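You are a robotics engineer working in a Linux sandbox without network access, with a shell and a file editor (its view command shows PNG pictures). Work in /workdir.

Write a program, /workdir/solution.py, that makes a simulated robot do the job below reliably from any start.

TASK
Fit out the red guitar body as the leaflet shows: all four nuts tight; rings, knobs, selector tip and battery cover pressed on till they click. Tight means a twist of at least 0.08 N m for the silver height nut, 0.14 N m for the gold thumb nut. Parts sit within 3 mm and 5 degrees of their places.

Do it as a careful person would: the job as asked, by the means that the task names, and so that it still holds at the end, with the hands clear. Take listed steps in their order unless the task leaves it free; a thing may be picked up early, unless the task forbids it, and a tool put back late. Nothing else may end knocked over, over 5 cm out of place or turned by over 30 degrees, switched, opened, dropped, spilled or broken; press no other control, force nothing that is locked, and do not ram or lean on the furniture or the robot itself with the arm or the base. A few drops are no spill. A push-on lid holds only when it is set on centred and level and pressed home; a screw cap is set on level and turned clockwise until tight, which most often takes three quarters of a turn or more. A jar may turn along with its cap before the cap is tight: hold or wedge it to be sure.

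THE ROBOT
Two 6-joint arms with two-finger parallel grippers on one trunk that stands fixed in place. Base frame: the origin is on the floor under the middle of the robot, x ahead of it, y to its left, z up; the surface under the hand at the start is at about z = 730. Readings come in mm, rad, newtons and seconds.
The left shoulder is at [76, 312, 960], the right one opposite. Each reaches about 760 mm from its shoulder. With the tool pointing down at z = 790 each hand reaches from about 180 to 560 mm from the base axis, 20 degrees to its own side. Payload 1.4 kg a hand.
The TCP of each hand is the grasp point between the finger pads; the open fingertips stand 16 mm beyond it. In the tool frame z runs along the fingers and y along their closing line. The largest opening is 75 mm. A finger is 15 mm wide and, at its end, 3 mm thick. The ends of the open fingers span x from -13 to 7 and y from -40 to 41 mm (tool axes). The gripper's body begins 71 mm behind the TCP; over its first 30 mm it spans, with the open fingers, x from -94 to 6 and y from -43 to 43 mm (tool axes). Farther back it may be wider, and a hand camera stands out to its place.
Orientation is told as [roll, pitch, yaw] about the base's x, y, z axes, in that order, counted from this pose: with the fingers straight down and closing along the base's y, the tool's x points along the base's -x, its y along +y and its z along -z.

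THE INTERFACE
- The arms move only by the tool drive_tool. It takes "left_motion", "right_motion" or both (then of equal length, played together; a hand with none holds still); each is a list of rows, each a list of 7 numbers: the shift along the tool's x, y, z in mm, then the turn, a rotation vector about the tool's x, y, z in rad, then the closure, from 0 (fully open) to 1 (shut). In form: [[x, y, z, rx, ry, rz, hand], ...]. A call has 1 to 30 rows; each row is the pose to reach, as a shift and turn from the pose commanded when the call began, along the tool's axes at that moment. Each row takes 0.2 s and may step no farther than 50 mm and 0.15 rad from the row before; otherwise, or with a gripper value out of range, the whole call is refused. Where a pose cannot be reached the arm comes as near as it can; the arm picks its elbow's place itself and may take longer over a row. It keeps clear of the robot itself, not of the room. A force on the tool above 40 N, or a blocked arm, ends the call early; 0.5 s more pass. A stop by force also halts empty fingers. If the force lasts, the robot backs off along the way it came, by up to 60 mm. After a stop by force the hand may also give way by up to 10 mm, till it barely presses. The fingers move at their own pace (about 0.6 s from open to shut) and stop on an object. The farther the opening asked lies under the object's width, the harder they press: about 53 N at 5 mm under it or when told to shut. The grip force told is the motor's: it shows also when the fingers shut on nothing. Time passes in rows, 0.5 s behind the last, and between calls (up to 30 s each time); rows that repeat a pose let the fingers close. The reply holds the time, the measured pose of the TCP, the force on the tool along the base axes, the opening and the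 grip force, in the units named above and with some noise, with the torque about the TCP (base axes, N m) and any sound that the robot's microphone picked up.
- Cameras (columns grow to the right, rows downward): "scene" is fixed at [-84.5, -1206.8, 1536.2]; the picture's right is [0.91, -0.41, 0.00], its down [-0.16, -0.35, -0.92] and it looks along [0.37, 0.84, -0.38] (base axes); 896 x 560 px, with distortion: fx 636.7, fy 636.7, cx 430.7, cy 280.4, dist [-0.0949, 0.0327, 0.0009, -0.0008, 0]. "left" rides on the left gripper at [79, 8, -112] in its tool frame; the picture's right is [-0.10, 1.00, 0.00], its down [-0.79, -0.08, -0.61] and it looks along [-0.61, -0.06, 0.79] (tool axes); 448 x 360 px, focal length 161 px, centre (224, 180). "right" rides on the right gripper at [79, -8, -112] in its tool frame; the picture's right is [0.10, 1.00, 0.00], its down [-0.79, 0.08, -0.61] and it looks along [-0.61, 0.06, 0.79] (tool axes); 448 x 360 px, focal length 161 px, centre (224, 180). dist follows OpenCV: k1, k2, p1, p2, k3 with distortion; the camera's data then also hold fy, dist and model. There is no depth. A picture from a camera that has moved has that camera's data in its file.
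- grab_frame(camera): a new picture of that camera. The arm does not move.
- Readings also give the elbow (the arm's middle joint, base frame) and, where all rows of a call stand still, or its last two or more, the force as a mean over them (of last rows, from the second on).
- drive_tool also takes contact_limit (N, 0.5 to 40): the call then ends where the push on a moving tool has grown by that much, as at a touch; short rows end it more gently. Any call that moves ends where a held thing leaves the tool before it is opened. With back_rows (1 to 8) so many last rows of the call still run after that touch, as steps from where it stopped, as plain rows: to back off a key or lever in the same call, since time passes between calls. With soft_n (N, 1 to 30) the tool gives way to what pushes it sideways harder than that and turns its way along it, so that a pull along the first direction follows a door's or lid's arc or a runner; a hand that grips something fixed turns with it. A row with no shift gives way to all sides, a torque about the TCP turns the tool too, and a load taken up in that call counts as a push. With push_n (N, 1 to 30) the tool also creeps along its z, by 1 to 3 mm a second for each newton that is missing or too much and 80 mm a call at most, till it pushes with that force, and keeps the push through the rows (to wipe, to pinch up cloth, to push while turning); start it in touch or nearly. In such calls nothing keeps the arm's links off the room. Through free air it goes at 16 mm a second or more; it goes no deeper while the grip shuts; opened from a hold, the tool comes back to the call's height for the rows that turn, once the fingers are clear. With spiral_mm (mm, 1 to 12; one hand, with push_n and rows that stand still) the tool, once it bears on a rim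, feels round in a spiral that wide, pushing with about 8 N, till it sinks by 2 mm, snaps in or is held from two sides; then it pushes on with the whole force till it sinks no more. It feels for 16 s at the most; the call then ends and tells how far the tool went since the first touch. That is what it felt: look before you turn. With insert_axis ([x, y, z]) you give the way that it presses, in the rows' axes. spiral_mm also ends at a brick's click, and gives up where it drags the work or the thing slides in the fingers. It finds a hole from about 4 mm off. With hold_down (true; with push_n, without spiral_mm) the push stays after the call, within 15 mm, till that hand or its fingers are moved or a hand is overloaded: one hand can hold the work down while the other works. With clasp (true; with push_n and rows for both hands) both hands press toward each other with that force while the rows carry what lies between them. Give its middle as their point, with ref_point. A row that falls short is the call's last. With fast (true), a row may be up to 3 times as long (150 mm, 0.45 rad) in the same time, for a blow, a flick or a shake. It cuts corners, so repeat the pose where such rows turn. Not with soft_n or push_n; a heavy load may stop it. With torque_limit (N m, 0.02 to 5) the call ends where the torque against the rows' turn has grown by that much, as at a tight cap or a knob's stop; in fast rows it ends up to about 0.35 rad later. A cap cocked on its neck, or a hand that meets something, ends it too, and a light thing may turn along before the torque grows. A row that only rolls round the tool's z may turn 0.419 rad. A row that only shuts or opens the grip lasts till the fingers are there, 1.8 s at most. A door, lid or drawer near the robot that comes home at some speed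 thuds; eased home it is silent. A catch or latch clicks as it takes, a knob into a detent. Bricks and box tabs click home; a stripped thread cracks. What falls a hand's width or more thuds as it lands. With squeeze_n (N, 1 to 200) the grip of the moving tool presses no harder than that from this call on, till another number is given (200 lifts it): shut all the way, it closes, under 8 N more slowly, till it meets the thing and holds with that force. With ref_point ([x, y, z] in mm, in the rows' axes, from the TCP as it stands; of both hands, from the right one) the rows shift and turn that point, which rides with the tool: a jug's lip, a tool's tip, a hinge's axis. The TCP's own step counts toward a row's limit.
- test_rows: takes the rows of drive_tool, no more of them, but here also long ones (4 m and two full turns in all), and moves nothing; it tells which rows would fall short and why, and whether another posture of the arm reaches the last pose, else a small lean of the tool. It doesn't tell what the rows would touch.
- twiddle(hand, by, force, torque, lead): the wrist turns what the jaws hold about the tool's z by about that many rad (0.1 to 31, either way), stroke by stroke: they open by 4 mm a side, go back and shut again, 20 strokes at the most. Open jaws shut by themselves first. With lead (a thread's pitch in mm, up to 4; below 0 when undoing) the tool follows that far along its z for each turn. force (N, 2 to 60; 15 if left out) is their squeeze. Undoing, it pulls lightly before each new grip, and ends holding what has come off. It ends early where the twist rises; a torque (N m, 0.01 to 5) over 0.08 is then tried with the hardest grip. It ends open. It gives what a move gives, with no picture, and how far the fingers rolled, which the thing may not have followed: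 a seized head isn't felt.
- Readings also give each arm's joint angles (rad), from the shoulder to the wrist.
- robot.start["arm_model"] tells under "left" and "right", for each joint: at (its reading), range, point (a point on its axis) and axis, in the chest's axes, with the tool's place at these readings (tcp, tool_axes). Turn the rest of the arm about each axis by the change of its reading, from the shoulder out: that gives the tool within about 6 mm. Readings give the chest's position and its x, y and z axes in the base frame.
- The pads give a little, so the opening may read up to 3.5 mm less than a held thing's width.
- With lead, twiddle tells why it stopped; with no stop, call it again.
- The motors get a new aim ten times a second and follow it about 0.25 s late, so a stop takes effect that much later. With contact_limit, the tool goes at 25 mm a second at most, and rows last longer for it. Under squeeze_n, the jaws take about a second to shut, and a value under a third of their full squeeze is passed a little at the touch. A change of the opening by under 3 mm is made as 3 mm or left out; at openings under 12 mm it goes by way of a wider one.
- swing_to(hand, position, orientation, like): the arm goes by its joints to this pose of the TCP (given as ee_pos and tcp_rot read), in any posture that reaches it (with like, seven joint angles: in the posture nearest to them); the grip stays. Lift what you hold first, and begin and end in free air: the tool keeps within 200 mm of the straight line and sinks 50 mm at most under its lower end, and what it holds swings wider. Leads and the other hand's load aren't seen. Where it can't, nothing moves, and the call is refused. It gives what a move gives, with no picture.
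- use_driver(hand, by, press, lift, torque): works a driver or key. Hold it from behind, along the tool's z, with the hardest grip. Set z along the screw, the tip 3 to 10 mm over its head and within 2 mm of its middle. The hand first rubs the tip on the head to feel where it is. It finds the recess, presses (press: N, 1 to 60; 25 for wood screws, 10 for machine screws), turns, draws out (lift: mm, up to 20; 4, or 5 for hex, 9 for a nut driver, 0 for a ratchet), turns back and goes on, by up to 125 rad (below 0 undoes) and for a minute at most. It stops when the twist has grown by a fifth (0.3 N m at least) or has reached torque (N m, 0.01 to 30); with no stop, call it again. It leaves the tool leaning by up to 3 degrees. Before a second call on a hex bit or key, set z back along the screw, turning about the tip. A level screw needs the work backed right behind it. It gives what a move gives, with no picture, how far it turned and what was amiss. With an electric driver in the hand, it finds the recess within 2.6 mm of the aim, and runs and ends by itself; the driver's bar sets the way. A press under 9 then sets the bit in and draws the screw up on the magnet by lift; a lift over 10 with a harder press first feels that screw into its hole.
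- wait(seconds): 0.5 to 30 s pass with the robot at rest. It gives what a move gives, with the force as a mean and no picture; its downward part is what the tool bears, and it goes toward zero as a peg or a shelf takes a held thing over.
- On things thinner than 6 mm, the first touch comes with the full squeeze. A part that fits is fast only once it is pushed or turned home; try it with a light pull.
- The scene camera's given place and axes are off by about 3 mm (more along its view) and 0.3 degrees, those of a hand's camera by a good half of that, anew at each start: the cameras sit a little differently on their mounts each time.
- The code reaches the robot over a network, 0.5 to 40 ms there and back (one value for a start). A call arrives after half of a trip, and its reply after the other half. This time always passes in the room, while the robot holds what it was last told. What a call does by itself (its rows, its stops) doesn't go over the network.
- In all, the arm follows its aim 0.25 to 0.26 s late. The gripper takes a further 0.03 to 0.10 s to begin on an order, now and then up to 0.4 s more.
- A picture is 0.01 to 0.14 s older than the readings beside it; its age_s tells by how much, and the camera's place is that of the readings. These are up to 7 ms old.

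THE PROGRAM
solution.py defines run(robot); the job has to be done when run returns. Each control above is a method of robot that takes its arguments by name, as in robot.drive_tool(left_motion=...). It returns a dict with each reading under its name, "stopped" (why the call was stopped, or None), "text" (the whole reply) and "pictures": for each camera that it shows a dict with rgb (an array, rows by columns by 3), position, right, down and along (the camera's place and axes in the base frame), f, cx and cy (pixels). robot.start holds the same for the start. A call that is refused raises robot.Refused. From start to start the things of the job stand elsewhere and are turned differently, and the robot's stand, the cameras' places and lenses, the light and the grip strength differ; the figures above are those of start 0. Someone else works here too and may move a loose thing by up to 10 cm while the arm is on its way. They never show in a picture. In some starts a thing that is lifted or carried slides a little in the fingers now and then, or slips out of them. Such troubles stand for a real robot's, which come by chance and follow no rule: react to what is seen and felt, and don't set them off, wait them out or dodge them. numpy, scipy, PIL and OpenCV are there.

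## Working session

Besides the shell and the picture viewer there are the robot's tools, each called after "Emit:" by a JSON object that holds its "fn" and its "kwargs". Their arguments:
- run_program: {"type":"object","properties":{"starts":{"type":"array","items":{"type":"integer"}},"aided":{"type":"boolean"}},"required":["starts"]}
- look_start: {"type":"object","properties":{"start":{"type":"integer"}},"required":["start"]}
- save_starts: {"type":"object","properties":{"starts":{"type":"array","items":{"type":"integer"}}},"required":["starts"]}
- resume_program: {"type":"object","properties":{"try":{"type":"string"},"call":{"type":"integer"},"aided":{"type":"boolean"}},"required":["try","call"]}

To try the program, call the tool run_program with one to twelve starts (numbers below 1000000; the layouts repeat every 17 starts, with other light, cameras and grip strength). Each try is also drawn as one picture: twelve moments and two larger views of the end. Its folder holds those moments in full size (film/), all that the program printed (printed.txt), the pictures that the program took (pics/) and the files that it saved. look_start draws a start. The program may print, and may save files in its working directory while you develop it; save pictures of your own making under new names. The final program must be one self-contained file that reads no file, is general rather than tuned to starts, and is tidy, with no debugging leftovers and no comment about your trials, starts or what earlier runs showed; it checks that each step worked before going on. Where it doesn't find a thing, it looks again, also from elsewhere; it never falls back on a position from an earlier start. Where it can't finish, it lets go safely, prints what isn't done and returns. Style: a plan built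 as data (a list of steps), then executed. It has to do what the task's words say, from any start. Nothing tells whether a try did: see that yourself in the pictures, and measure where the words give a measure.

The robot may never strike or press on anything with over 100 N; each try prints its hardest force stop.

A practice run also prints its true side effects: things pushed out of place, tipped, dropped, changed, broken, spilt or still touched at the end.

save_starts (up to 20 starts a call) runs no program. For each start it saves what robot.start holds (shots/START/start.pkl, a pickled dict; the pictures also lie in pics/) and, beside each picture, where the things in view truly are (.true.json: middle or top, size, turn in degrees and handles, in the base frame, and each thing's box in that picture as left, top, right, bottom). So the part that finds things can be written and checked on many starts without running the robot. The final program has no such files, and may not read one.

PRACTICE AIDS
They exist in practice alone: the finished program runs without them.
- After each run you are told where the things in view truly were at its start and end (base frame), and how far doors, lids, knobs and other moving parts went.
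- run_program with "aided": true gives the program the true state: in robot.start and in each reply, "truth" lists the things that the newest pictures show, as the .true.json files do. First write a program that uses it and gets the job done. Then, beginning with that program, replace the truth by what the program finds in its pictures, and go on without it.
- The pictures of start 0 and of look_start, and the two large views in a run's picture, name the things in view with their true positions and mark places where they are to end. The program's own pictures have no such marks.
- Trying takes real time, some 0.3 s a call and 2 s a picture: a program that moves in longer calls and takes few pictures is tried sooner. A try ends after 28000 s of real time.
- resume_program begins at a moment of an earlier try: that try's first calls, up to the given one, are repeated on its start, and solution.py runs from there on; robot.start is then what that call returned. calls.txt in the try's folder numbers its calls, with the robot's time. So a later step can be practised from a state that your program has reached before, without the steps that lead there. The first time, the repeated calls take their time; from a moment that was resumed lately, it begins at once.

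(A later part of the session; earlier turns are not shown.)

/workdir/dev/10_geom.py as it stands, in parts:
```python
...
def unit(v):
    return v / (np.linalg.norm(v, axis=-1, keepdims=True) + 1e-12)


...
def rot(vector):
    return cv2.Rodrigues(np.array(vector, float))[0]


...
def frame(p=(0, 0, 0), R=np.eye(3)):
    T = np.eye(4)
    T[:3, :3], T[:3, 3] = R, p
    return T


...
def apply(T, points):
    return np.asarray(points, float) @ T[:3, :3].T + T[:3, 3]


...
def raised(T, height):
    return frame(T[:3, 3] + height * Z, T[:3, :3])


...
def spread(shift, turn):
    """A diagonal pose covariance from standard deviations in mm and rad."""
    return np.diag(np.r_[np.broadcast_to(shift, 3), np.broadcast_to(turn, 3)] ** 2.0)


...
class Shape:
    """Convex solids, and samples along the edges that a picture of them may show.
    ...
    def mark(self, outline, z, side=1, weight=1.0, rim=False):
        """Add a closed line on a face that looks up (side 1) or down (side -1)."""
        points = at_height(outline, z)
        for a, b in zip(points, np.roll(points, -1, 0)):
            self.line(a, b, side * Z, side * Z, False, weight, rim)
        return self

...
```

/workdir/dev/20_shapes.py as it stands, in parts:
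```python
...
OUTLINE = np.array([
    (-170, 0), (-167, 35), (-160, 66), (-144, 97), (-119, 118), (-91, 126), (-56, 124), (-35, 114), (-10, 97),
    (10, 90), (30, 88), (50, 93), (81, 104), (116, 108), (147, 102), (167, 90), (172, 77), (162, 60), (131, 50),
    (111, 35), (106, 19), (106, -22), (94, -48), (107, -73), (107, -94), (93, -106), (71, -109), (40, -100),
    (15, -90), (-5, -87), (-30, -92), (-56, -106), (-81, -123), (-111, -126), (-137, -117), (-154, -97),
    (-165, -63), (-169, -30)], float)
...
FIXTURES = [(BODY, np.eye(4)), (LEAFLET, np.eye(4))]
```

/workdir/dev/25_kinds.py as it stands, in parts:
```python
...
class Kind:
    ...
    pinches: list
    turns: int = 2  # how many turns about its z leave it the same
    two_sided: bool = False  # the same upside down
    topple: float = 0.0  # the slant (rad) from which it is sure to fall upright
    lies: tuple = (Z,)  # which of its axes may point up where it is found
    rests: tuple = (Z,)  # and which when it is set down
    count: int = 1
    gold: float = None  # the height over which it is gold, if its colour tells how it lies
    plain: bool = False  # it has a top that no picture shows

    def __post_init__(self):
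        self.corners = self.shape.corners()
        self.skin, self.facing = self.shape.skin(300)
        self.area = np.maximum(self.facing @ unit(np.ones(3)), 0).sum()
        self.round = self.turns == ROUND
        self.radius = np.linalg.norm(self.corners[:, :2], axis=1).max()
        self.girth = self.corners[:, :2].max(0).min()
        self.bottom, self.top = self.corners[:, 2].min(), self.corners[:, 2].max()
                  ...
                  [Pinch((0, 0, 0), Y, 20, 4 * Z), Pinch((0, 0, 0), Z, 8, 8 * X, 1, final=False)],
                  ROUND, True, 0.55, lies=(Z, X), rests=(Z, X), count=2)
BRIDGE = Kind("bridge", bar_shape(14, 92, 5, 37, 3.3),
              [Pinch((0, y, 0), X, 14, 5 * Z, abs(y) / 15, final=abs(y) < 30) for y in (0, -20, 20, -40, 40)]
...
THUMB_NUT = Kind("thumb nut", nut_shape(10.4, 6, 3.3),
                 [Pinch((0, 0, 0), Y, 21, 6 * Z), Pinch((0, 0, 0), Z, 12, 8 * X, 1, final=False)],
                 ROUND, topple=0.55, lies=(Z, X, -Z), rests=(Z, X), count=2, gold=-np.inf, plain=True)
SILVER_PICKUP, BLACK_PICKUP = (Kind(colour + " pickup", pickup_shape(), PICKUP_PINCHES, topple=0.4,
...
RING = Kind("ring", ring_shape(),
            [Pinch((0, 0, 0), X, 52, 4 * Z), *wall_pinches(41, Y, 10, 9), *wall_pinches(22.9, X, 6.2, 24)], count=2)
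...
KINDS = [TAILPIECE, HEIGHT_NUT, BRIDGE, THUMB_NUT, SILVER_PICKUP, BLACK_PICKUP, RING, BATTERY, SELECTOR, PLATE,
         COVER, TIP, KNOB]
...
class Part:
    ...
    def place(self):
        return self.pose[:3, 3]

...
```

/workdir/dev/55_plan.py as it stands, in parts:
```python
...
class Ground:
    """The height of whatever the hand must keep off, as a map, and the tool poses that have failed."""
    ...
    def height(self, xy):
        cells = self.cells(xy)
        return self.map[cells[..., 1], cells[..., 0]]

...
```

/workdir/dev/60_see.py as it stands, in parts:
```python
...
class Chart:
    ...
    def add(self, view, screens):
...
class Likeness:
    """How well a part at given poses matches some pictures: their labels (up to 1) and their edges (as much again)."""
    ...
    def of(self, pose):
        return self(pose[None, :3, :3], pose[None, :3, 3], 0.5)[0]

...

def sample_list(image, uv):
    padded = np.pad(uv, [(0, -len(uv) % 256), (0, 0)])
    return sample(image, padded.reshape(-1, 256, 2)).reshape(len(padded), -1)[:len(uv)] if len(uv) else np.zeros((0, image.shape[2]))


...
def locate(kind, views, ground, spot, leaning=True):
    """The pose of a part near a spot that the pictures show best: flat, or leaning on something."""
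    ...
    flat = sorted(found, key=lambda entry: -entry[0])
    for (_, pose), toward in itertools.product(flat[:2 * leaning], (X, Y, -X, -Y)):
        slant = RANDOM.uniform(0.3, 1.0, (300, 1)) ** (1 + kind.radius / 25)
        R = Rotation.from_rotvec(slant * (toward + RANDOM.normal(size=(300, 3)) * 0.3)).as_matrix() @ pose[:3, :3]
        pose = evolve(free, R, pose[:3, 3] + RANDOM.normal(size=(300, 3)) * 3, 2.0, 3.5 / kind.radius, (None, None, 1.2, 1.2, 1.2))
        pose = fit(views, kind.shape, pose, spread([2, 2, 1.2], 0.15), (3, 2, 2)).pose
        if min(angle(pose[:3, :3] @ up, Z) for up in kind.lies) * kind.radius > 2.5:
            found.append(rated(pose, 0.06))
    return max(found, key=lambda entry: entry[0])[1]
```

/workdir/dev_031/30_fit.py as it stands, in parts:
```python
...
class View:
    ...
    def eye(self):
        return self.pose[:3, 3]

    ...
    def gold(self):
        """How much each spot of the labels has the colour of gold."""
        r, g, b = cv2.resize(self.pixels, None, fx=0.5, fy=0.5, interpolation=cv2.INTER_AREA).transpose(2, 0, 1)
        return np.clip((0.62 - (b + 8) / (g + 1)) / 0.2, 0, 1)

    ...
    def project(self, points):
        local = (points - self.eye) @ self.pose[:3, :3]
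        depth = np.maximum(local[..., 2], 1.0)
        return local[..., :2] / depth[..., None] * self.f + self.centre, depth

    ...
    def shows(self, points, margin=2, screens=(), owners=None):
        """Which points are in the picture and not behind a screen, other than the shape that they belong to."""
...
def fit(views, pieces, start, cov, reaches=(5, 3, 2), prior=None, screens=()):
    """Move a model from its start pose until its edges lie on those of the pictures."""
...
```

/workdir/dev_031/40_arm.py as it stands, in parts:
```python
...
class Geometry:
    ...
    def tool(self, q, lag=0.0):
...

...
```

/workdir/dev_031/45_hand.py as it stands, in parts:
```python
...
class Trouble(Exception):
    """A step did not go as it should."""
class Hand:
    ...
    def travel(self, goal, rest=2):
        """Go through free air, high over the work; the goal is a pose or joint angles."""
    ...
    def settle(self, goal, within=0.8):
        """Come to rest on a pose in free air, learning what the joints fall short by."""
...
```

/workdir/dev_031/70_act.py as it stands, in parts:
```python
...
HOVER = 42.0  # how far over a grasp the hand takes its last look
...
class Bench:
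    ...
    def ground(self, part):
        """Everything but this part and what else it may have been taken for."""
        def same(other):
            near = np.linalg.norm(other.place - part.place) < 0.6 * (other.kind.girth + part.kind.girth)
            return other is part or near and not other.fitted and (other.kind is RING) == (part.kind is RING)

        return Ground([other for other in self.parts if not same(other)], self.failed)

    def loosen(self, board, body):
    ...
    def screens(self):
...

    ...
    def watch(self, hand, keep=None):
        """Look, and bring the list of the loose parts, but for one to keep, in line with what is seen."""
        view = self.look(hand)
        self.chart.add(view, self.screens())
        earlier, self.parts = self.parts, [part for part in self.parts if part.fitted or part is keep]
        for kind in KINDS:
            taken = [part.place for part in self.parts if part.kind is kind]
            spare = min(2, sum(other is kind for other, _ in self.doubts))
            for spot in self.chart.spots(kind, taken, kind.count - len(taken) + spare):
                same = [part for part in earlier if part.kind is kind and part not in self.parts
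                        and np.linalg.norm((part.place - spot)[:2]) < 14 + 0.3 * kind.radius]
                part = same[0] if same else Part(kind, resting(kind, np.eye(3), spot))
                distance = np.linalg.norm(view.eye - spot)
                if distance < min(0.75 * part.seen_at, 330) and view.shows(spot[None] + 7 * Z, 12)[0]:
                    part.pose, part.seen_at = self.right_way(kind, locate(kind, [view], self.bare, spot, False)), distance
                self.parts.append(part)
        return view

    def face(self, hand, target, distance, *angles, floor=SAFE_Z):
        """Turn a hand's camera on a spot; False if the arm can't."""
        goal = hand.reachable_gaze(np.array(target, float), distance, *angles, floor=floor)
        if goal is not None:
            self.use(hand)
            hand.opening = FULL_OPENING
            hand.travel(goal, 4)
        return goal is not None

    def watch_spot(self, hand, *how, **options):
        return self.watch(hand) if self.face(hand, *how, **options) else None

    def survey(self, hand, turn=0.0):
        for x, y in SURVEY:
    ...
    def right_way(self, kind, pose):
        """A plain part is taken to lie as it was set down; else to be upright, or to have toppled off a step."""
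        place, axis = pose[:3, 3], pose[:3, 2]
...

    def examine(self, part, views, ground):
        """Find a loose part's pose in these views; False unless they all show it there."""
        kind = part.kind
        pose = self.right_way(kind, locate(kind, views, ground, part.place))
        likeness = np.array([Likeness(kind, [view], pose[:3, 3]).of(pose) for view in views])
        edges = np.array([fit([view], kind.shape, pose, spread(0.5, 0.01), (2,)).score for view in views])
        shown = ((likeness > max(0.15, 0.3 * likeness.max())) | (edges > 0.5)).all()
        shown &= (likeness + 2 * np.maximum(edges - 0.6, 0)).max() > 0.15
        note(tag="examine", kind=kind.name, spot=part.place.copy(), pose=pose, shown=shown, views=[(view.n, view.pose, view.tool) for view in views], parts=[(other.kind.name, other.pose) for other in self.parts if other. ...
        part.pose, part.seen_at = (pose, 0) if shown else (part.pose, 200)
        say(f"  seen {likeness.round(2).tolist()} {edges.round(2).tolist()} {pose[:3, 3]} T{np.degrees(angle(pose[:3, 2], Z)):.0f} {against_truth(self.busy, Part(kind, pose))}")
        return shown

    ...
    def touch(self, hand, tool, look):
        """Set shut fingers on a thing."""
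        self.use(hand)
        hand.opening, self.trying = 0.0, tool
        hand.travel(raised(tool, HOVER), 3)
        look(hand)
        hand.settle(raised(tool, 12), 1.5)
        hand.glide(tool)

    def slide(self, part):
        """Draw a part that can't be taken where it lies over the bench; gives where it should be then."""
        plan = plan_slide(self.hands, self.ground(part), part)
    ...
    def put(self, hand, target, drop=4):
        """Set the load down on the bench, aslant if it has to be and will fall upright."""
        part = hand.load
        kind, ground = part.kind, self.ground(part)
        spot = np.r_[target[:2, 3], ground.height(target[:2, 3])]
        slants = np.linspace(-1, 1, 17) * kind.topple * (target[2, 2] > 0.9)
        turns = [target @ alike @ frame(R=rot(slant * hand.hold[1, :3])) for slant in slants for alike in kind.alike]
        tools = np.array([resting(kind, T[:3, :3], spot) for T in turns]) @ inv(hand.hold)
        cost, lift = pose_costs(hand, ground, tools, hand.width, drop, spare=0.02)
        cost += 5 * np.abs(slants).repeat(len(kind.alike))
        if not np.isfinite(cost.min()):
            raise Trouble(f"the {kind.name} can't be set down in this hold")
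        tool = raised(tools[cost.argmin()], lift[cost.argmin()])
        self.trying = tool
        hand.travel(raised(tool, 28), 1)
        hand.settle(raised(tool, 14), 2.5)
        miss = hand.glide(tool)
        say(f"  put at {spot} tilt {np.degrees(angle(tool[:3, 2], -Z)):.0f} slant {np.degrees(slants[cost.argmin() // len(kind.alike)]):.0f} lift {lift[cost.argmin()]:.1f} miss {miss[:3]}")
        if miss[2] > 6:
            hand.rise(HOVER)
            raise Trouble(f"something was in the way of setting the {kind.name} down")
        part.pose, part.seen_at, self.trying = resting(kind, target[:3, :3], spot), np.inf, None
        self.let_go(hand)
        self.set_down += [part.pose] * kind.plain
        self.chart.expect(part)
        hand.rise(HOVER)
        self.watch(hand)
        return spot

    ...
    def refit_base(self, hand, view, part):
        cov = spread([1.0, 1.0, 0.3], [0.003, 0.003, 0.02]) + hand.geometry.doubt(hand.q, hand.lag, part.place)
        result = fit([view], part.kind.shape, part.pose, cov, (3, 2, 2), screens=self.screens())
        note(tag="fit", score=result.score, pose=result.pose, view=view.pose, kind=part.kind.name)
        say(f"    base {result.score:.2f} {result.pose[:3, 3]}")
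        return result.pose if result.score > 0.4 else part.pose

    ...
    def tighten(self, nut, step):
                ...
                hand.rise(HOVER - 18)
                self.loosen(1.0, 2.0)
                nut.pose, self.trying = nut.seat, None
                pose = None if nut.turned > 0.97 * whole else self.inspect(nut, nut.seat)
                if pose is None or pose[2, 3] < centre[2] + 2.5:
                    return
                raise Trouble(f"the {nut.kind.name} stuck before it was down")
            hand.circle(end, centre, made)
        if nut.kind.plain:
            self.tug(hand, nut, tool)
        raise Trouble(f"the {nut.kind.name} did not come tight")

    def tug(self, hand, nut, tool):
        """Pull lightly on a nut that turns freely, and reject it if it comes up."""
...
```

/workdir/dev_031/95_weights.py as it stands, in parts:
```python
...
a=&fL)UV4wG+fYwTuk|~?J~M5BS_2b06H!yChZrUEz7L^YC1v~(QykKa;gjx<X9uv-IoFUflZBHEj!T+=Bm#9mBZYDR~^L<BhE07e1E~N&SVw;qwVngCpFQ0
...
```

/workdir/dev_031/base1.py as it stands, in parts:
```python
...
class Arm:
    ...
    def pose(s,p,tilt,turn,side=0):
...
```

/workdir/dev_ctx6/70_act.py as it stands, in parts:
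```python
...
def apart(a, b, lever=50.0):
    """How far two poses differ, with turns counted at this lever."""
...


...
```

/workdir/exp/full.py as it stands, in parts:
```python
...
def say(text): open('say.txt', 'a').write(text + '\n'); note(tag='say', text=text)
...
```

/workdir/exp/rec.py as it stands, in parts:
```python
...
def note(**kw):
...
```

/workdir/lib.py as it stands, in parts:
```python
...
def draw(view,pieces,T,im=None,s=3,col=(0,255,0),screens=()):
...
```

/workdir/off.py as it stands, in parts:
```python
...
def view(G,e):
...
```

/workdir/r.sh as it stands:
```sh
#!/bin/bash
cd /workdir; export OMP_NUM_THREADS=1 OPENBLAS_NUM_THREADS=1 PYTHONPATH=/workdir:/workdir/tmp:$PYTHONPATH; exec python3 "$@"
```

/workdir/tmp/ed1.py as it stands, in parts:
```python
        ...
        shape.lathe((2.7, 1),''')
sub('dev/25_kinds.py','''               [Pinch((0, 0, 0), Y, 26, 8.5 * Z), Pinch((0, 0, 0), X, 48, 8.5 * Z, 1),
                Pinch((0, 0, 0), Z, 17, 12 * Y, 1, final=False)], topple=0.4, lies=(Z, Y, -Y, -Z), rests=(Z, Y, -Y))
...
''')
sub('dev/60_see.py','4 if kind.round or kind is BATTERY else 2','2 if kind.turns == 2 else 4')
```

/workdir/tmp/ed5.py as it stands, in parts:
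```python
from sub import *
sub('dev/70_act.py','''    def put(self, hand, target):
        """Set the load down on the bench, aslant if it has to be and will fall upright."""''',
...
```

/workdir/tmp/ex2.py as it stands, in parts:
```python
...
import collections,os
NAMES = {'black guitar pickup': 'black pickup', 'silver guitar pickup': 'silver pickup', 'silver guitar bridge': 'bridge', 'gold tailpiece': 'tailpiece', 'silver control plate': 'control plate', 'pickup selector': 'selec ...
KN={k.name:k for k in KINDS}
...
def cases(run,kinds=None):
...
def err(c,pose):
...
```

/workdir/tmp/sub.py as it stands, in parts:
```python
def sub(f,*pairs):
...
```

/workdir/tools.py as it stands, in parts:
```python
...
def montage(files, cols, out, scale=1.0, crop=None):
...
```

View /workdir/tmp/a.png

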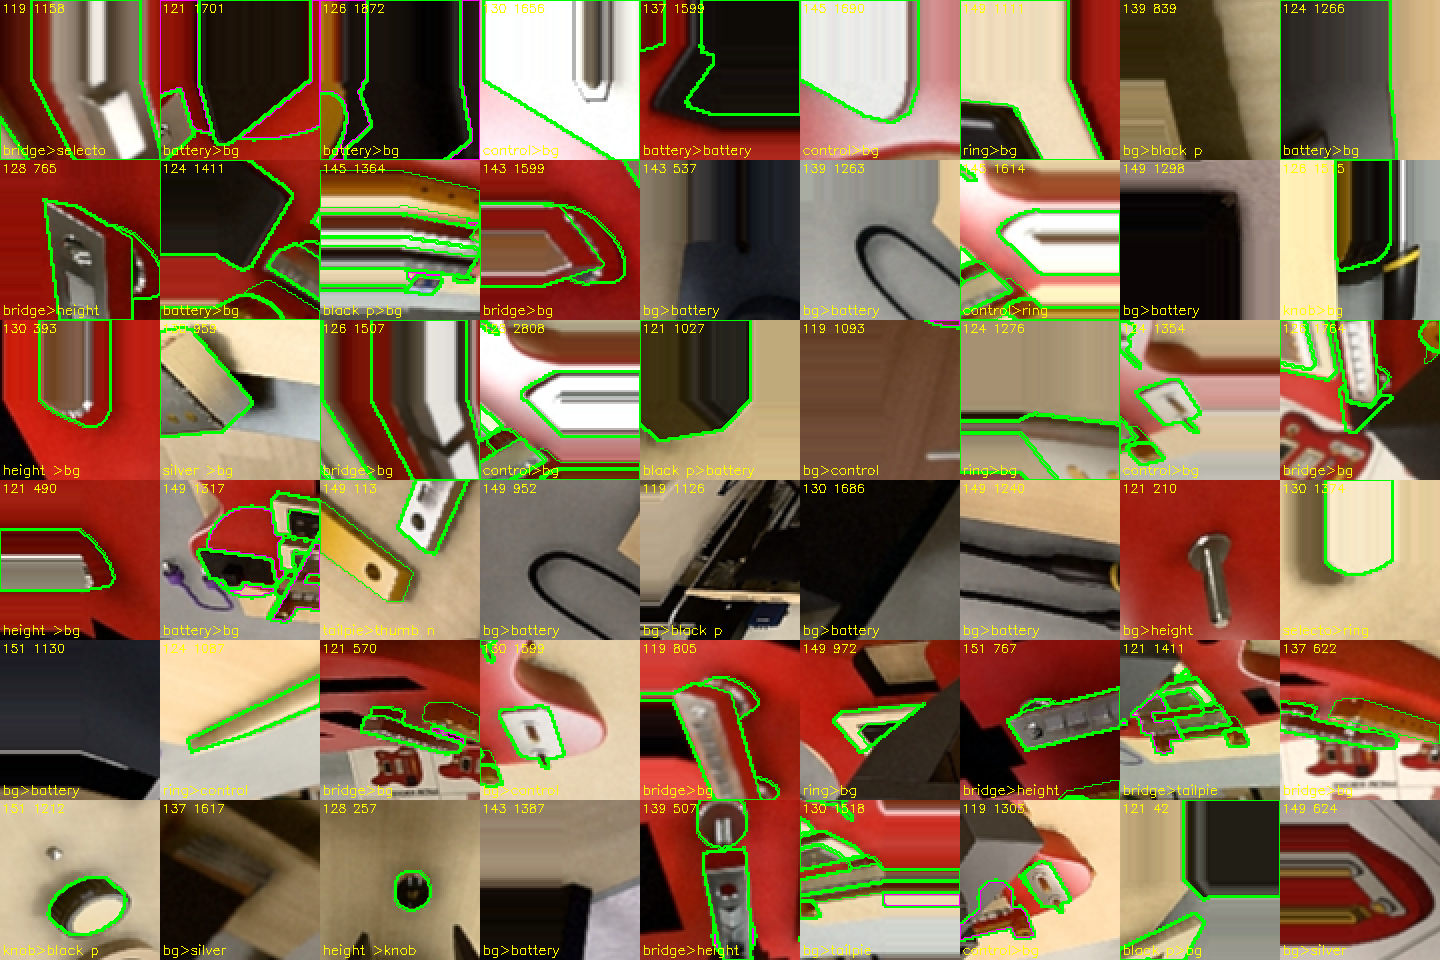

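```bash
cd /workdir; (LR=1.2e-3 nohup python3 net.py data/net5.pkl 60000 data/net34.pkl > tmp/net5.txt 2>&1 &); cat > tmp/hd.py <<'EOF'
"which end: plate and battery"
from ex2 import *
from label import pose_of
HALF=frame(R=rot(np.pi*Z))
for run in sys.argv[1:]:
  seen=collections.Counter()
  for c in cases(run,['control plate','battery']):
    if c['true'] is None or np.linalg.norm(c['true']-c['spot'])>25: continue
    key=(c['run'],c['kind'],tuple((c['true']/6).round()),len(c['vs'])>1); seen[key]+=1
    if seen[key]>1: continue
    kind=c['K']; vs=c['vs']; pose=locate(kind,vs,Ground(c['others']),c['spot']); b=err(c,pose)
    yaw=np.radians(c['t']['yaw']+90); right=pose[:2,0]@[np.cos(yaw),np.sin(yaw)]>0
    P=[pose,pose@HALF][::1 if right else -1]
    F=[fit(vs,kind.shape,T,spread(1,.015),(3,2)) for T in P]; L=Likeness(kind,vs,pose[:3,3])
    print(c['run'][9:],len(vs),kind.name[:3],'T',b[3],'err %.1f'%b[0],'ok' if right else 'WRONG','score %.2f found %.2f like %.2f'%(F[0].score-F[1].score,F[0].found/F[1].found,L.of(F[0].pose)-L.of(F[1].pose)),flush=True)
EOF
./r.sh tmp/hd.py 031 2>&1 | sort -k3,3 -s | cut -c1-90
```

```text
137 1 bat T 0 err 1.0 ok score 0.18 found 1.42 like 0.31
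137 2 bat T 0 err 1.7 ok score 0.16 found 1.24 like 0.27
137 1 bat T 0 err 2.0 ok score 0.36 found 1.76 like 0.45
137 2 bat T 0 err 2.0 ok score 0.08 found 1.13 like 0.16
138 1 bat T 26 err 0.8 ok score 0.22 found 1.39 like 0.39
138 2 bat T 26 err 1.9 ok score 0.16 found 1.20 like 0.28
138 1 bat T 0 err 1.0 ok score 0.26 found 1.50 like 0.41
138 2 bat T 0 err 0.7 ok score 0.05 found 1.11 like 0.17
139 1 bat T 0 err 1.4 ok score 0.13 found 1.20 like 0.26
139 2 bat T 0 err 1.0 ok score 0.15 found 1.24 like 0.24
139 1 bat T 0 err 1.1 ok score 0.31 found 1.64 like 0.39
139 2 bat T 0 err 1.2 ok score 0.17 found 1.31 like 0.24
140 1 bat T 0 err 3.7 ok score 0.28 found 1.47 like 0.48
140 2 bat T 0 err 4.4 ok score 0.15 found 1.32 like 0.19
143 1 bat T 0 err 2.1 ok score 0.24 found 1.39 like 0.25
143 2 bat T 0 err 1.0 ok score 0.15 found 1.18 like 0.21
143 1 bat T 0 err 1.0 ok score 0.28 found 1.51 like 0.47
143 2 bat T 0 err 1.1 ok score 0.18 found 1.38 like 0.24
144 1 bat T 0 err 0.6 ok score 0.27 found 1.49 like 0.38
144 2 bat T 0 err 0.7 ok score 0.17 found 1.34 like 0.26
144 1 bat T 0 err 1.4 ok score 0.22 found 1.36 like 0.31
144 2 bat T 0 err 1.3 ok score 0.10 found 1.16 like 0.17
145 1 bat T 0 err 0.9 ok score 0.35 found 1.67 like 0.40
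145 2 bat T 0 err 1.0 ok score 0.24 found 1.34 like 0.34
145 1 bat T 0 err 0.7 ok score 0.31 found 1.71 like 0.48
145 2 bat T 0 err 0.7 ok score 0.29 found 1.61 like 0.33
146 1 bat T 0 err 0.5 ok score 0.19 found 1.27 like 0.28
146 2 bat T 0 err 0.9 ok score 0.12 found 1.19 like 0.15
149 1 bat T 0 err 0.5 ok score 0.29 found 1.54 like 0.49
149 2 bat T 0 err 0.5 ok score 0.24 found 1.32 like 0.33
149 1 bat T 0 err 1.2 ok score 0.29 found 1.62 like 0.48
149 2 bat T 0 err 0.5 ok score 0.15 found 1.17 like 0.23
150 1 bat T 50 err 2.1 ok score 0.04 found 1.08 like 0.03
150 2 bat T 50 err 4.2 WRONG score 0.00 found 1.00 like -0.00
150 1 bat T 0 err 0.8 ok score 0.38 found 1.86 like 0.49
150 1 bat T 0 err 0.9 ok score 0.33 found 1.68 like 0.46
150 2 bat T 0 err 0.8 ok score 0.33 found 1.68 like 0.37
150 1 bat T 0 err 0.6 ok score 0.20 found 1.32 like 0.26
150 2 bat T 0 err 0.5 ok score 0.19 found 1.30 like 0.21
151 1 bat T 0 err 1.3 ok score 0.14 found 1.21 like 0.29
151 2 bat T 0 err 1.2 ok score 0.13 found 1.25 like 0.27
151 1 bat T 0 err 0.9 ok score 0.22 found 1.41 like 0.31
151 2 bat T 0 err 0.8 ok score 0.11 found 1.18 like 0.20
152 1 bat T 0 err 1.2 ok score 0.23 found 1.52 like 0.37
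152 2 bat T 0 err 1.2 ok score 0.11 found 1.20 like 0.28
137 1 con T 0 err 1.3 ok score 0.04 found 1.09 like 0.03
137 2 con T 0 err 0.7 ok score 0.02 found 1.05 like -0.01
138 1 con T 11 err 2.6 ok score 0.06 found 1.09 like 0.06
138 2 con T 11 err 2.6 ok score 0.06 found 1.09 like 0.05
138 1 con T 0 err 0.8 ok score 0.08 found 1.10 like 0.08
138 2 con T 0 err 0.9 ok score 0.08 found 1.11 like 0.05
139 1 con T 39 err 1.6 ok score 0.01 found 1.01 like 0.04
139 2 con T 39 err 1.7 ok score 0.01 found 1.02 like 0.00
139 1 con T 0 err 1.3 ok score 0.10 found 1.15 like 0.07
139 2 con T 0 err 0.6 ok score 0.01 found 1.02 like 0.00
139 1 con T 0 err 0.6 WRONG score 0.12 found 1.19 like 0.03
139 2 con T 0 err 0.5 ok score 0.05 found 1.09 like 0.03
140 1 con T 0 err 4.6 ok score 0.10 found 1.15 like 0.13
140 1 con T 13 err 5.8 ok score 0.10 found 1.17 like 0.07
140 1 con T 13 err 3.7 WRONG score 0.09 found 1.12 like 0.13
140 1 con T 13 err 5.3 WRONG score 0.06 found 1.11 like 0.03
143 1 con T 13 err 2.4 ok score 0.15 found 1.22 like 0.11
143 2 con T 13 err 1.1 WRONG score 0.09 found 1.12 like 0.03
143 1 con T 0 err 0.6 WRONG score 0.03 found 1.04 like -0.00
143 2 con T 0 err 1.0 ok score 0.04 found 1.07 like 0.04
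144 1 con T 0 err 1.2 ok score 0.06 found 1.09 like 0.12
144 2 con T 0 err 0.7 ok score 0.08 found 1.12 like 0.13
144 1 con T 0 err 0.8 ok score 0.11 found 1.15 like 0.11
144 2 con T 0 err 1.0 ok score 0.07 found 1.10 like 0.09
145 1 con T 13 err 2.4 ok score 0.11 found 1.23 like 0.14
145 2 con T 13 err 2.8 WRONG score 0.05 found 1.09 like 0.06
145 1 con T 0 err 1.6 ok score 0.10 found 1.19 like 0.09
145 2 con T 0 err 1.3 ok score 0.06 found 1.10 like 0.06
146 1 con T 12 err 2.1 ok score 0.12 found 1.18 like 0.17
146 2 con T 12 err 1.3 ok score 0.06 found 1.09 like 0.07
146 1 con T 0 err 0.5 ok score 0.06 found 1.08 like 0.07
146 2 con T 0 err 0.7 ok score 0.09 found 1.13 like 0.09
149 1 con T 0 err 1.5 ok score 0.03 found 1.06 like 0.10
149 2 con T 0 err 1.3 ok score 0.04 found 1.07 like 0.05
150 1 con T 0 err 0.7 ok score 0.02 found 1.03 like 0.07
150 2 con T 0 err 1.1 ok score 0.00 found 1.00 like 0.03
151 1 con T 0 err 0.6 ok score 0.08 found 1.15 like 0.12
151 2 con T 0 err 0.7 ok score 0.07 found 1.14 like 0.08
152 1 con T 0 err 0.6 ok score 0.05 found 1.06 like 0.13
152 2 con T 0 err 1.0 ok score 0.04 found 1.06 like 0.09
```

```bash
cd /workdir; cat > tmp/ed2.py <<'EOF'
from sub import *
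sub('dev/60_see.py','''    return max(found, key=lambda entry: entry[0])[1]
''','''    pose = max(found, key=lambda entry: entry[0])[1]
    if kind.turns > 1:
        return pose
    return max((pose, pose @ frame(R=rot(np.pi * Z))), key=lambda T: fit(views, kind.shape, T, spread(1, 0.015), (3, 2)).found)
''')
sub('dev/70_act.py','''        result = fit([view], part.kind.shape, part.pose, cov, (3, 2, 2), screens=self.screens())
''','''        starts = [frame(shift * X) @ part.pose for shift in (0, -3, 3, -6, 6)]
        result = max((fit([view], part.kind.shape, start, cov, (3, 2, 2), screens=self.screens()) for start in starts),
                     key=lambda result: result.found * np.exp(-0.5 * (apart(result.pose, part.pose) / 25) ** 2))
''')
EOF
./r.sh tmp/ed2.py; cat > tmp/idn.py <<'EOF'
"label masses at the true part"
from ex2 import *
def masses(kind,v,pose):
    p=apply(pose,kind.skin); w=np.maximum(unit(v.eye-pose[:3,3])@pose[:3,:3]@kind.facing.T,0)*v.shows(p,2,FIXTURES[:1])
    uv=v.project(p)[0]/2-.25
    return w@sample_list(v.labels,uv)[:,:len(KINDS)]/max(w.sum(),1e-6), w@sample_list(v.gold,uv)[:,0]/max(w.sum(),1e-6)
R=collections.defaultdict(list)
for run in sys.argv[1:]:
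  done=set()
  for c in cases(run):
    if c['true'] is None: continue
    e=err(c,c['pose']); kind=c['K']; i=KINDS.index(kind); v=c['vs'][-1]
    if (c['run'],v.n) in done: continue
    done.add((c['run'],v.n)); m,g=masses(kind,v,c['pose']); own=m[i]; m[i]=0; j=m.argmax()
    if e[0]<5: R[kind.name].append((own,m[j],g))
    if (e[0]<5 and m[j]>.4*own) or (e[0]>25 and c['shown'] and kind is not THUMB_NUT): print(c['run'][9:],len(c['vs']),v.n,kind.name,'err %.0f'%e[0],'own %.2f'%own,KINDS[j].name,'%.2f'%m[j],'gold %.2f'%g,'d %.0f'%np.linalg.norm(v.eye-c['pose'][:3,3]),c['shown'])
for k in ('height nut','thumb nut'): print(k,np.percentile(np.array(R[k])[:,2],[0,2,10,50,90,98,100]))
EOF
./r.sh tmp/idn.py 030 031 2>&1 | cut -c1-120 | head -70
```

```text
120 2 1315 selector err 0 own 0.40 control plate 0.24 gold 0.00 d 162 True
121 2 980 thumb nut err 1 own 0.14 selector tip 0.71 gold 0.92 d 188 True
121 2 1004 thumb nut err 1 own 0.46 tailpiece 0.31 gold 0.85 d 186 True
126 1 547 tailpiece err 1 own 0.54 thumb nut 0.26 gold 0.44 d 176 True
126 1 1127 silver pickup err 1 own 0.42 control plate 0.20 gold 0.00 d 176 True
126 3 1133 silver pickup err 1 own 0.34 ring 0.25 gold 0.00 d 185 True
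126 2 1158 silver pickup err 0 own 0.37 ring 0.43 gold 0.00 d 182 True
126 2 1184 silver pickup err 2 own 0.36 ring 0.19 gold 0.00 d 187 True
126 2 1768 knob err 2 own 0.30 battery cover 0.46 gold 0.03 d 179 True
126 2 1953 knob err 1 own 0.24 battery cover 0.45 gold 0.02 d 178 True
126 1 2555 knob err 1 own 0.05 battery cover 0.66 gold 0.00 d 179 True
126 2 2559 knob err 1 own 0.43 battery cover 0.25 gold 0.02 d 179 False
127 2 871 thumb nut err 1 own 0.64 tailpiece 0.27 gold 0.84 d 167 True
127 2 898 thumb nut err 1 own 0.21 tailpiece 0.57 gold 0.93 d 176 True
127 2 919 thumb nut err 1 own 0.32 tailpiece 0.42 gold 0.93 d 178 True
127 3 922 thumb nut err 1 own 0.59 tailpiece 0.25 gold 0.68 d 153 True
127 2 936 thumb nut err 1 own 0.19 tailpiece 0.58 gold 0.94 d 177 True
128 2 95 height nut err 0 own 0.07 knob 0.68 gold 0.01 d 183 True
128 2 257 height nut err 0 own 0.03 knob 0.74 gold 0.03 d 181 True
128 2 768 thumb nut err 1 own 0.05 selector tip 0.70 gold 0.74 d 188 True
130 2 96 height nut err 1 own 0.24 bridge 0.61 gold 0.01 d 169 True
130 2 393 height nut err 0 own 0.04 knob 0.79 gold 0.02 d 191 True
131 2 651 thumb nut err 0 own 0.44 knob 0.28 gold 0.88 d 182 True
137 2 374 height nut err 1 own 0.34 battery cover 0.26 gold 0.00 d 191 True
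137 2 906 thumb nut err 1 own 0.02 knob 0.82 gold 0.50 d 185 True
137 2 1452 selector err 3 own 0.42 control plate 0.27 gold 0.00 d 165 True
139 3 301 height nut err 1 own 0.31 knob 0.52 gold 0.16 d 185 True
143 2 537 tailpiece err 1 own 0.44 thumb nut 0.28 gold 0.31 d 175 True
143 1 1029 silver pickup err 2 own 0.40 control plate 0.18 gold 0.00 d 208 True
143 2 1688 knob err 1 own 0.18 thumb nut 0.09 gold 0.17 d 158 False
143 2 1754 knob err 1 own 0.23 thumb nut 0.10 gold 0.20 d 157 False
144 1 118 height nut err 1 own 0.32 selector 0.61 gold 0.00 d 174 True
144 2 121 height nut err 1 own 0.18 selector 0.57 gold 0.13 d 173 True
144 1 384 height nut err 0 own 0.29 selector 0.37 gold 0.00 d 177 True
144 1 387 height nut err 0 own 0.44 selector 0.35 gold 0.00 d 176 True
144 2 391 height nut err 1 own 0.12 selector 0.61 gold 0.19 d 184 True
144 1 403 height nut err 1 own 0.22 selector 0.68 gold 0.00 d 177 True
144 2 406 height nut err 1 own 0.01 ring 0.27 gold 0.00 d 184 True
144 1 426 height nut err 71 own 0.33 thumb nut 0.56 gold 0.16 d 178 True
144 2 429 height nut err 70 own 0.00 thumb nut 0.95 gold 0.85 d 191 True
146 2 392 height nut err 0 own 0.00 knob 0.84 gold 0.03 d 190 True
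149 1 1108 selector tip err 2 own 0.44 thumb nut 0.34 gold 0.78 d 263 True
149 1 1132 selector tip err 1 own 0.46 thumb nut 0.45 gold 0.82 d 229 True
149 2 1172 selector tip err 1 own 0.33 thumb nut 0.47 gold 0.74 d 172 True
149 2 1205 selector tip err 1 own 0.19 thumb nut 0.42 gold 0.81 d 172 True
149 2 1240 selector tip err 1 own 0.12 thumb nut 0.70 gold 0.80 d 171 True
149 1 1242 selector tip err 1 own 0.56 thumb nut 0.34 gold 0.85 d 176 True
149 2 1258 selector tip err 1 own 0.21 thumb nut 0.38 gold 0.80 d 172 True
149 1 1261 selector tip err 1 own 0.54 thumb nut 0.35 gold 0.79 d 253 True
149 1 1275 selector tip err 1 own 0.59 thumb nut 0.34 gold 0.84 d 180 True
149 2 1277 selector tip err 2 own 0.55 thumb nut 0.32 gold 0.79 d 173 True
150 2 95 height nut err 1 own 0.41 knob 0.19 gold 0.01 d 166 True
150 2 114 height nut err 1 own 0.01 knob 0.74 gold 0.03 d 186 False
150 2 121 height nut err 1 own 0.27 knob 0.34 gold 0.00 d 186 True
150 1 811 thumb nut err 1 own 0.39 selector tip 0.29 gold 0.47 d 178 False
150 2 817 thumb nut err 1 own 0.18 control plate 0.16 gold 0.30 d 183 True
151 2 96 height nut err 1 own 0.08 knob 0.75 gold 0.00 d 194 True
151 2 301 height nut err 1 own 0.02 knob 0.78 gold 0.01 d 184 True
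152 2 313 height nut err 1 own 0.01 knob 0.74 gold 0.01 d 185 True
152 1 1274 selector tip err 1 own 0.47 thumb nut 0.44 gold 0.88 d 206 True
152 2 1277 selector tip err 1 own 0.39 thumb nut 0.39 gold 0.65 d 181 True
height nut [0.   0.   0.   0.   0.03 0.14 0.19]
thumb nut [0.21 0.29 0.49 0.78 0.87 0.92 0.94]
```

```bash
cd /workdir; cat > tmp/ed3.py <<'EOF'
from sub import *
sub('dev/25_kinds.py','''    plain: bool = False  # it has a top that no picture shows
''','''    gilt: tuple = (0, 1)  # the least and the most of its surface that may look golden
    plain: bool = False  # it has a top that no picture shows
''','rests=(Z, X), count=2)\nBRIDGE','rests=(Z, X), count=2, gilt=(0, 0.35))\nBRIDGE','gold=-np.inf, plain=True','gold=-np.inf, gilt=(0.2, 1), plain=True')
sub('dev/60_see.py','''def sample_list(image, uv):
''','''def gilding(kind, view, pose):
    """The share of a part's visible surface that has the colour of gold."""
    points = apply(pose, kind.skin)
    area = np.maximum(kind.facing @ (unit(view.eye - pose[:3, 3]) @ pose[:3, :3]), 0) * view.shows(points)
    return area @ sample_list(view.gold, view.project(points)[0] / 2 - 0.25)[:, 0] / (area.sum() + 1e-3)


def sample_list(image, uv):
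''')
sub('dev/70_act.py','''        note(tag="examine"''','''        shown &= kind.gilt[0] <= max(gilding(kind, view, pose) for view in views) <= kind.gilt[1]
        note(tag="examine"''','''        if nut.kind.plain:
            self.tug(hand, nut, tool)
''','''        self.tug(hand, nut, tool)
''','''        """Everything but this part and what else it may have been taken for."""
        def same(other):
            near = np.linalg.norm(other.place - part.place) < 0.6 * (other.kind.girth + part.kind.girth)
            return other is part or near and not other.fitted and (other.kind is RING) == (part.kind is RING)

        return Ground([other for other in self.parts if not same(other)], self.failed)
''','''        """Everything but this part, what else it may have been taken for, and mere glimpses on the body."""
        def counts(other):
            near = np.linalg.norm(other.place - part.place) < 0.6 * (other.kind.girth + part.kind.girth)
            same = near and (other.kind is RING) == (part.kind is RING)
            return other.fitted or not (same or other.seen_at > 0 and other.place[2] > 0)

        return Ground([other for other in self.parts if other is not part and counts(other)], self.failed)
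''','''                distance = np.linalg.norm(view.eye - spot)
                if distance < min(0.75 * part.seen_at, 330) and view.shows(spot[None] + 7 * Z, 12)[0]:
                    part.pose, part.seen_at = self.right_way(kind, locate(kind, [view], self.bare, spot, False)), distance
                self.parts.append(part)
        return view
''','''                self.parts.append(part)
                self.follow(part, view, spot)
        return view

    def follow(self, part, view, spot):
        """Find the pose of a part that was charted at a spot anew, if it is seen from much nearer, or has been moved."""
        kind, distance = part.kind, np.linalg.norm(view.eye - spot)
        nearer, astray = distance < 0.75 * part.seen_at, np.linalg.norm((part.place - spot)[:2]) > 6 + 0.1 * kind.radius
        if distance < 330 and view.shows(spot[None] + 7 * Z, 12)[0]:
            likeness = Likeness(kind, [view], spot)
            if nearer or astray and likeness.of(part.pose) < 0.2:
                pose = locate(kind, [view], self.bare, spot, False)
                if nearer or likeness.of(pose) > 0.4:
                    say(f"    {kind.name} has moved from {part.place} to {pose[:3, 3]}") if not nearer else None
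                    part.pose, part.seen_at = self.right_way(kind, pose), distance
''','''        self.trying = tool
        hand.travel(raised(tool, 28), 1)
        hand.settle(raised(tool, 14), 2.5)
''','''        hand.travel(raised(tool, HOVER), 3)
        self.watch(hand, part)
        if self.ground(part).height(apply(tool @ hand.hold, kind.skin)[:, :2]).max() > spot[2] + 1:
            raise Trouble(f"the place to set the {kind.name} down was taken")
        self.trying = tool
        hand.settle(raised(tool, 14), 2.5)
''')
EOF
./r.sh tmp/ed3.py; cat tmp/sec.sh; grep -n "" runs/031_start137/say.txt | awk -F: '/^[0-9]+:ring/{c++} c==2' | head -60 | cut -c1-170
```

```text
#!/bin/bash
# sec.sh RUN from to [width]
awk "/^$2/{f=1} /^$3/{if(f&&n)exit} f{n++;print}" /workdir/runs/$1/say.txt | sed 's/stopped in //; s/(\(left\|right\) hand): the //; s/ by the amount//; s/; the commanded pose is now the measured one//; s/  */ /g; s/\[ /[/g' | cut -c1-${4:-150}
438:ring t 2711 call 1217 real 1624 cpu 163
439:  seen [1.27] [0.74] [ 131.1 -127.2  -32. ] T0 err [ 0.8 -0.1  0. ] trueT 0
440:    plan 10.3 take 2.1 onward 6.2 stops 40
441:  seen [1.28, 1.23] [0.74, 0.73] [ 131.1 -127.   -32. ] T0 err [0.7 0.1 0. ] trueT 0
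442:  right tilt 15 final True opening 67 miss [-0.9 -1.1 32.6]
443:  TROUBLE the fingers did not get round the ring | 
444:  seen [1.31] [0.7] [ 130.2 -127.3  -32. ] T0 err [-0.1 -1.2  0. ] trueT 0
445:    plan 12.2 take 2.8 onward 6.2 stops 40
446:  seen [1.28, 1.11] [0.7, 0.72] [ 130.5 -127.1  -32. ] T0 err [ 0.1 -1.   0. ] trueT 0
447:  right tilt 23 final True opening 67 miss [ 3.5 -6.9  1.2]
448:  TROUBLE the fingers did not get round the ring | 
449:  seen [1.44] [0.71] [ 131.  -128.3  -32. ] T0 err [ 0.7 -1.2  0. ] trueT 0
450:    plan 14.7 take 2.8 onward 6.2 stops 40
451:  seen [1.41, 1.12] [0.71, 0.73] [ 131.2 -128.   -32. ] T0 err [ 0.9 -0.9  0. ] trueT 0
452:  right tilt 23 final True opening 64 miss [-5.3  2.2 34.1]
453:  TROUBLE the fingers did not get round the ring | 
454:  seen [1.29] [0.69] [ 131.2 -128.2  -32. ] T0 err [ 0.8 -2.1  0. ] trueT 0
455:    plan 17.1 take 2.8 onward 6.2 stops 40
456:  seen [1.27, 0.93] [0.69, 0.7] [ 131.3 -128.2  -32. ] T0 err [ 1.  -2.1  0. ] trueT 0
457:  right tilt 0 final False opening 28 miss [ 1.  -2.  -0.8]
458:  width 9.0 of 10.0
459:    load 0.69 found 162/163 value 0.39 gain 0.00 moved 0.8 err [ 1.5 -2.1  0.4] trueT 0
460:  put at [ 288. -114.  -36.] tilt 1 slant -0 lift 0.0 miss [ 0.8  1.4 -0.5]
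461:  seen [1.39] [0.73] [ 288.8 -113.5  -32. ] T0 err [ 0.4 -2.4  0. ] trueT 0
462:    plan 8.7 take 1.8 onward 6.2 stops 0
463:  seen [1.37, 1.12] [0.74, 0.71] [ 288.8 -113.2  -32. ] T0 err [ 0.5 -2.1  0. ] trueT 0
464:  right tilt 23 final True opening 70 miss [-0.6 -0.2 -0.5]
465:  width 50.8 of 52.0
466:    load 0.56 found 149/149 value 0.41 gain 0.00 moved 0.8 err [ 1.7 -2.  -0.1] trueT 0
467:  fitting at tilt 23 lift 0.0
468:    load 0.64 found 170/171 value 0.79 gain 0.01 moved 0.4 err [-1.1 -2.2  1.5] trueT 1
469:    base 0.63 [47.8 -0.6 -0.8]
470:    load 0.65 found 170/170 value 0.91 gain 0.00 moved 0.3 err [-0.5 -2.4  1.4] trueT 0
471:    base 0.59 [47.6  0.7 -1.6]
472:  dab 0 aim [0. 0.] top 11.6 landed [-0.2  1.  13.5] now [ 0.  -1.6  5.2]
473:    press 14 z 20.6 F [0.2, 0.4, 9.9] w 50.8 strain [ 0.   9.3  5.4  8.6 -1.3  0. ]
474:    press 20 z 19.8 F [1.5, 0.3, 16.6] w 50.8 strain [ 0.1 13.2  7.6 11.8 -1.8 -0. ]
475:    heard: snap
476:    press 26 z 18.3 F [-3.3, -2.0, 21.2] w 50.8 strain [ 0.1 16.9  9.5 12.5 -2.2  0.1]
477:    eased z 20.3 F [-4.7, -1.2, -0.8] w 50.8
478:battery t 3210 call 1395 real 2064 cpu 191
479:  seen [1.25] [0.73] [263.1  -1.5 -27.5] T0 err [ 0.8 -0.4  0.5] trueT 0
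480:    plan 32.0 take 1.4 onward 21.0 stops 144
481:  seen [1.13, 1.11] [0.7, 0.82] [263.6  -2.3 -27.5] T0 err [ 1.2 -1.2  0.5] trueT 0
482:  right tilt 15 final False opening 44 miss [-0.6 -0.4 -0.6]
483:  width 24.8 of 26.0
484:    load 0.66 found 61/43 value 0.47 gain -0.02 moved 1.3 err [ 1.8 -2.2  0.1] trueT 0
485:  put at [ 156. -126.  -36.] tilt 18 slant 0 lift 0.0 miss [0.3 0.3 1. ]
486:  seen [1.21] [0.81] [ 156.  -125.9  -27.5] T0 err [ 0.7 -1.8  0.5] trueT 0
487:    plan 27.1 take 1.1 onward 21.0 stops 144
488:  seen [1.14] [0.71] [ 154.2 -126.   -27.5] T0 err [-1.2 -1.9  0.5] trueT 0
489:    plan 25.1 take 3.1 onward 21.1 stops 144
490:  seen [1.11, 0.84] [0.7, 0.66] [ 154.7 -125.9  -27.5] T0 err [-0.6 -1.8  0.5] trueT 0
491:  left tilt 45 final True opening 66 miss [-1.3 -0.7  0.3]
492:  width 46.8 of 48.0
493:    load 0.65 found 69/68 value 0.54 gain -0.01 moved 1.2 err [-0.9 -2.   0.7] trueT 0
494:  fitting at tilt 45 lift 15.6
495:    load 0.65 found 68/44 value 0.22 gain -0.03 moved 0.5 err [-0.  -0.   0.3] trueT 0
496:    load 0.65 found 67/41 value 0.07 gain 0.06 moved 0.2 err [ 0.4 -0.1  0.1] trueT 0
497:  dab 0 aim [0. 0.] top 22.5 landed [-0.8 -1.2 15.6] now [-0.8 -1.2 15.6]
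```

```bash
cd /workdir; cat > tmp/f1.py <<'EOF'
from ex2 import *
ims=[]
for c in cases('031',['ring']):
    if c['run']=='031_start137' and abs(c['pose'][0,3]-131)<3 and len(c['vs'])==2:
        for v in c['vs']:
            s=4; im=draw(v,RING.shape,c['pose'],s=s)
            for z,col in ((0,(255,255,0)),(-36,(255,0,255))): draw(v,Shape(2).mark(OUTLINE,z),np.eye(4),im,s,col)
            ims.append(cut(im,v,[115,-105,-20],85,s,460))
        print([v.n for v in c['vs']],c['vs'][1].tool[:3].round(2).tolist())
montage(ims[:6],3,'tmp/a.png')
EOF
./r.sh tmp/f1.py
```

```text
[1221, 1225] [[-0.67, -0.72, 0.18, 128.92], [-0.69, 0.7, 0.19, -129.23], [-0.26, 0.0, -0.97, 30.48]]
[1261, 1265] [[-0.64, -0.72, 0.27, 129.11], [-0.67, 0.7, 0.26, -133.48], [-0.38, -0.02, -0.93, 20.01]]
[1301, 1305] [[-0.64, -0.72, 0.25, 125.16], [-0.67, 0.69, 0.28, -129.04], [-0.38, 0.01, -0.93, 28.32]]
[1341, 1344] [[0.71, -0.71, 0.02, 173.86], [-0.71, -0.71, -0.02, -110.08], [0.03, 0.0, -1.0, 18.17]]
```

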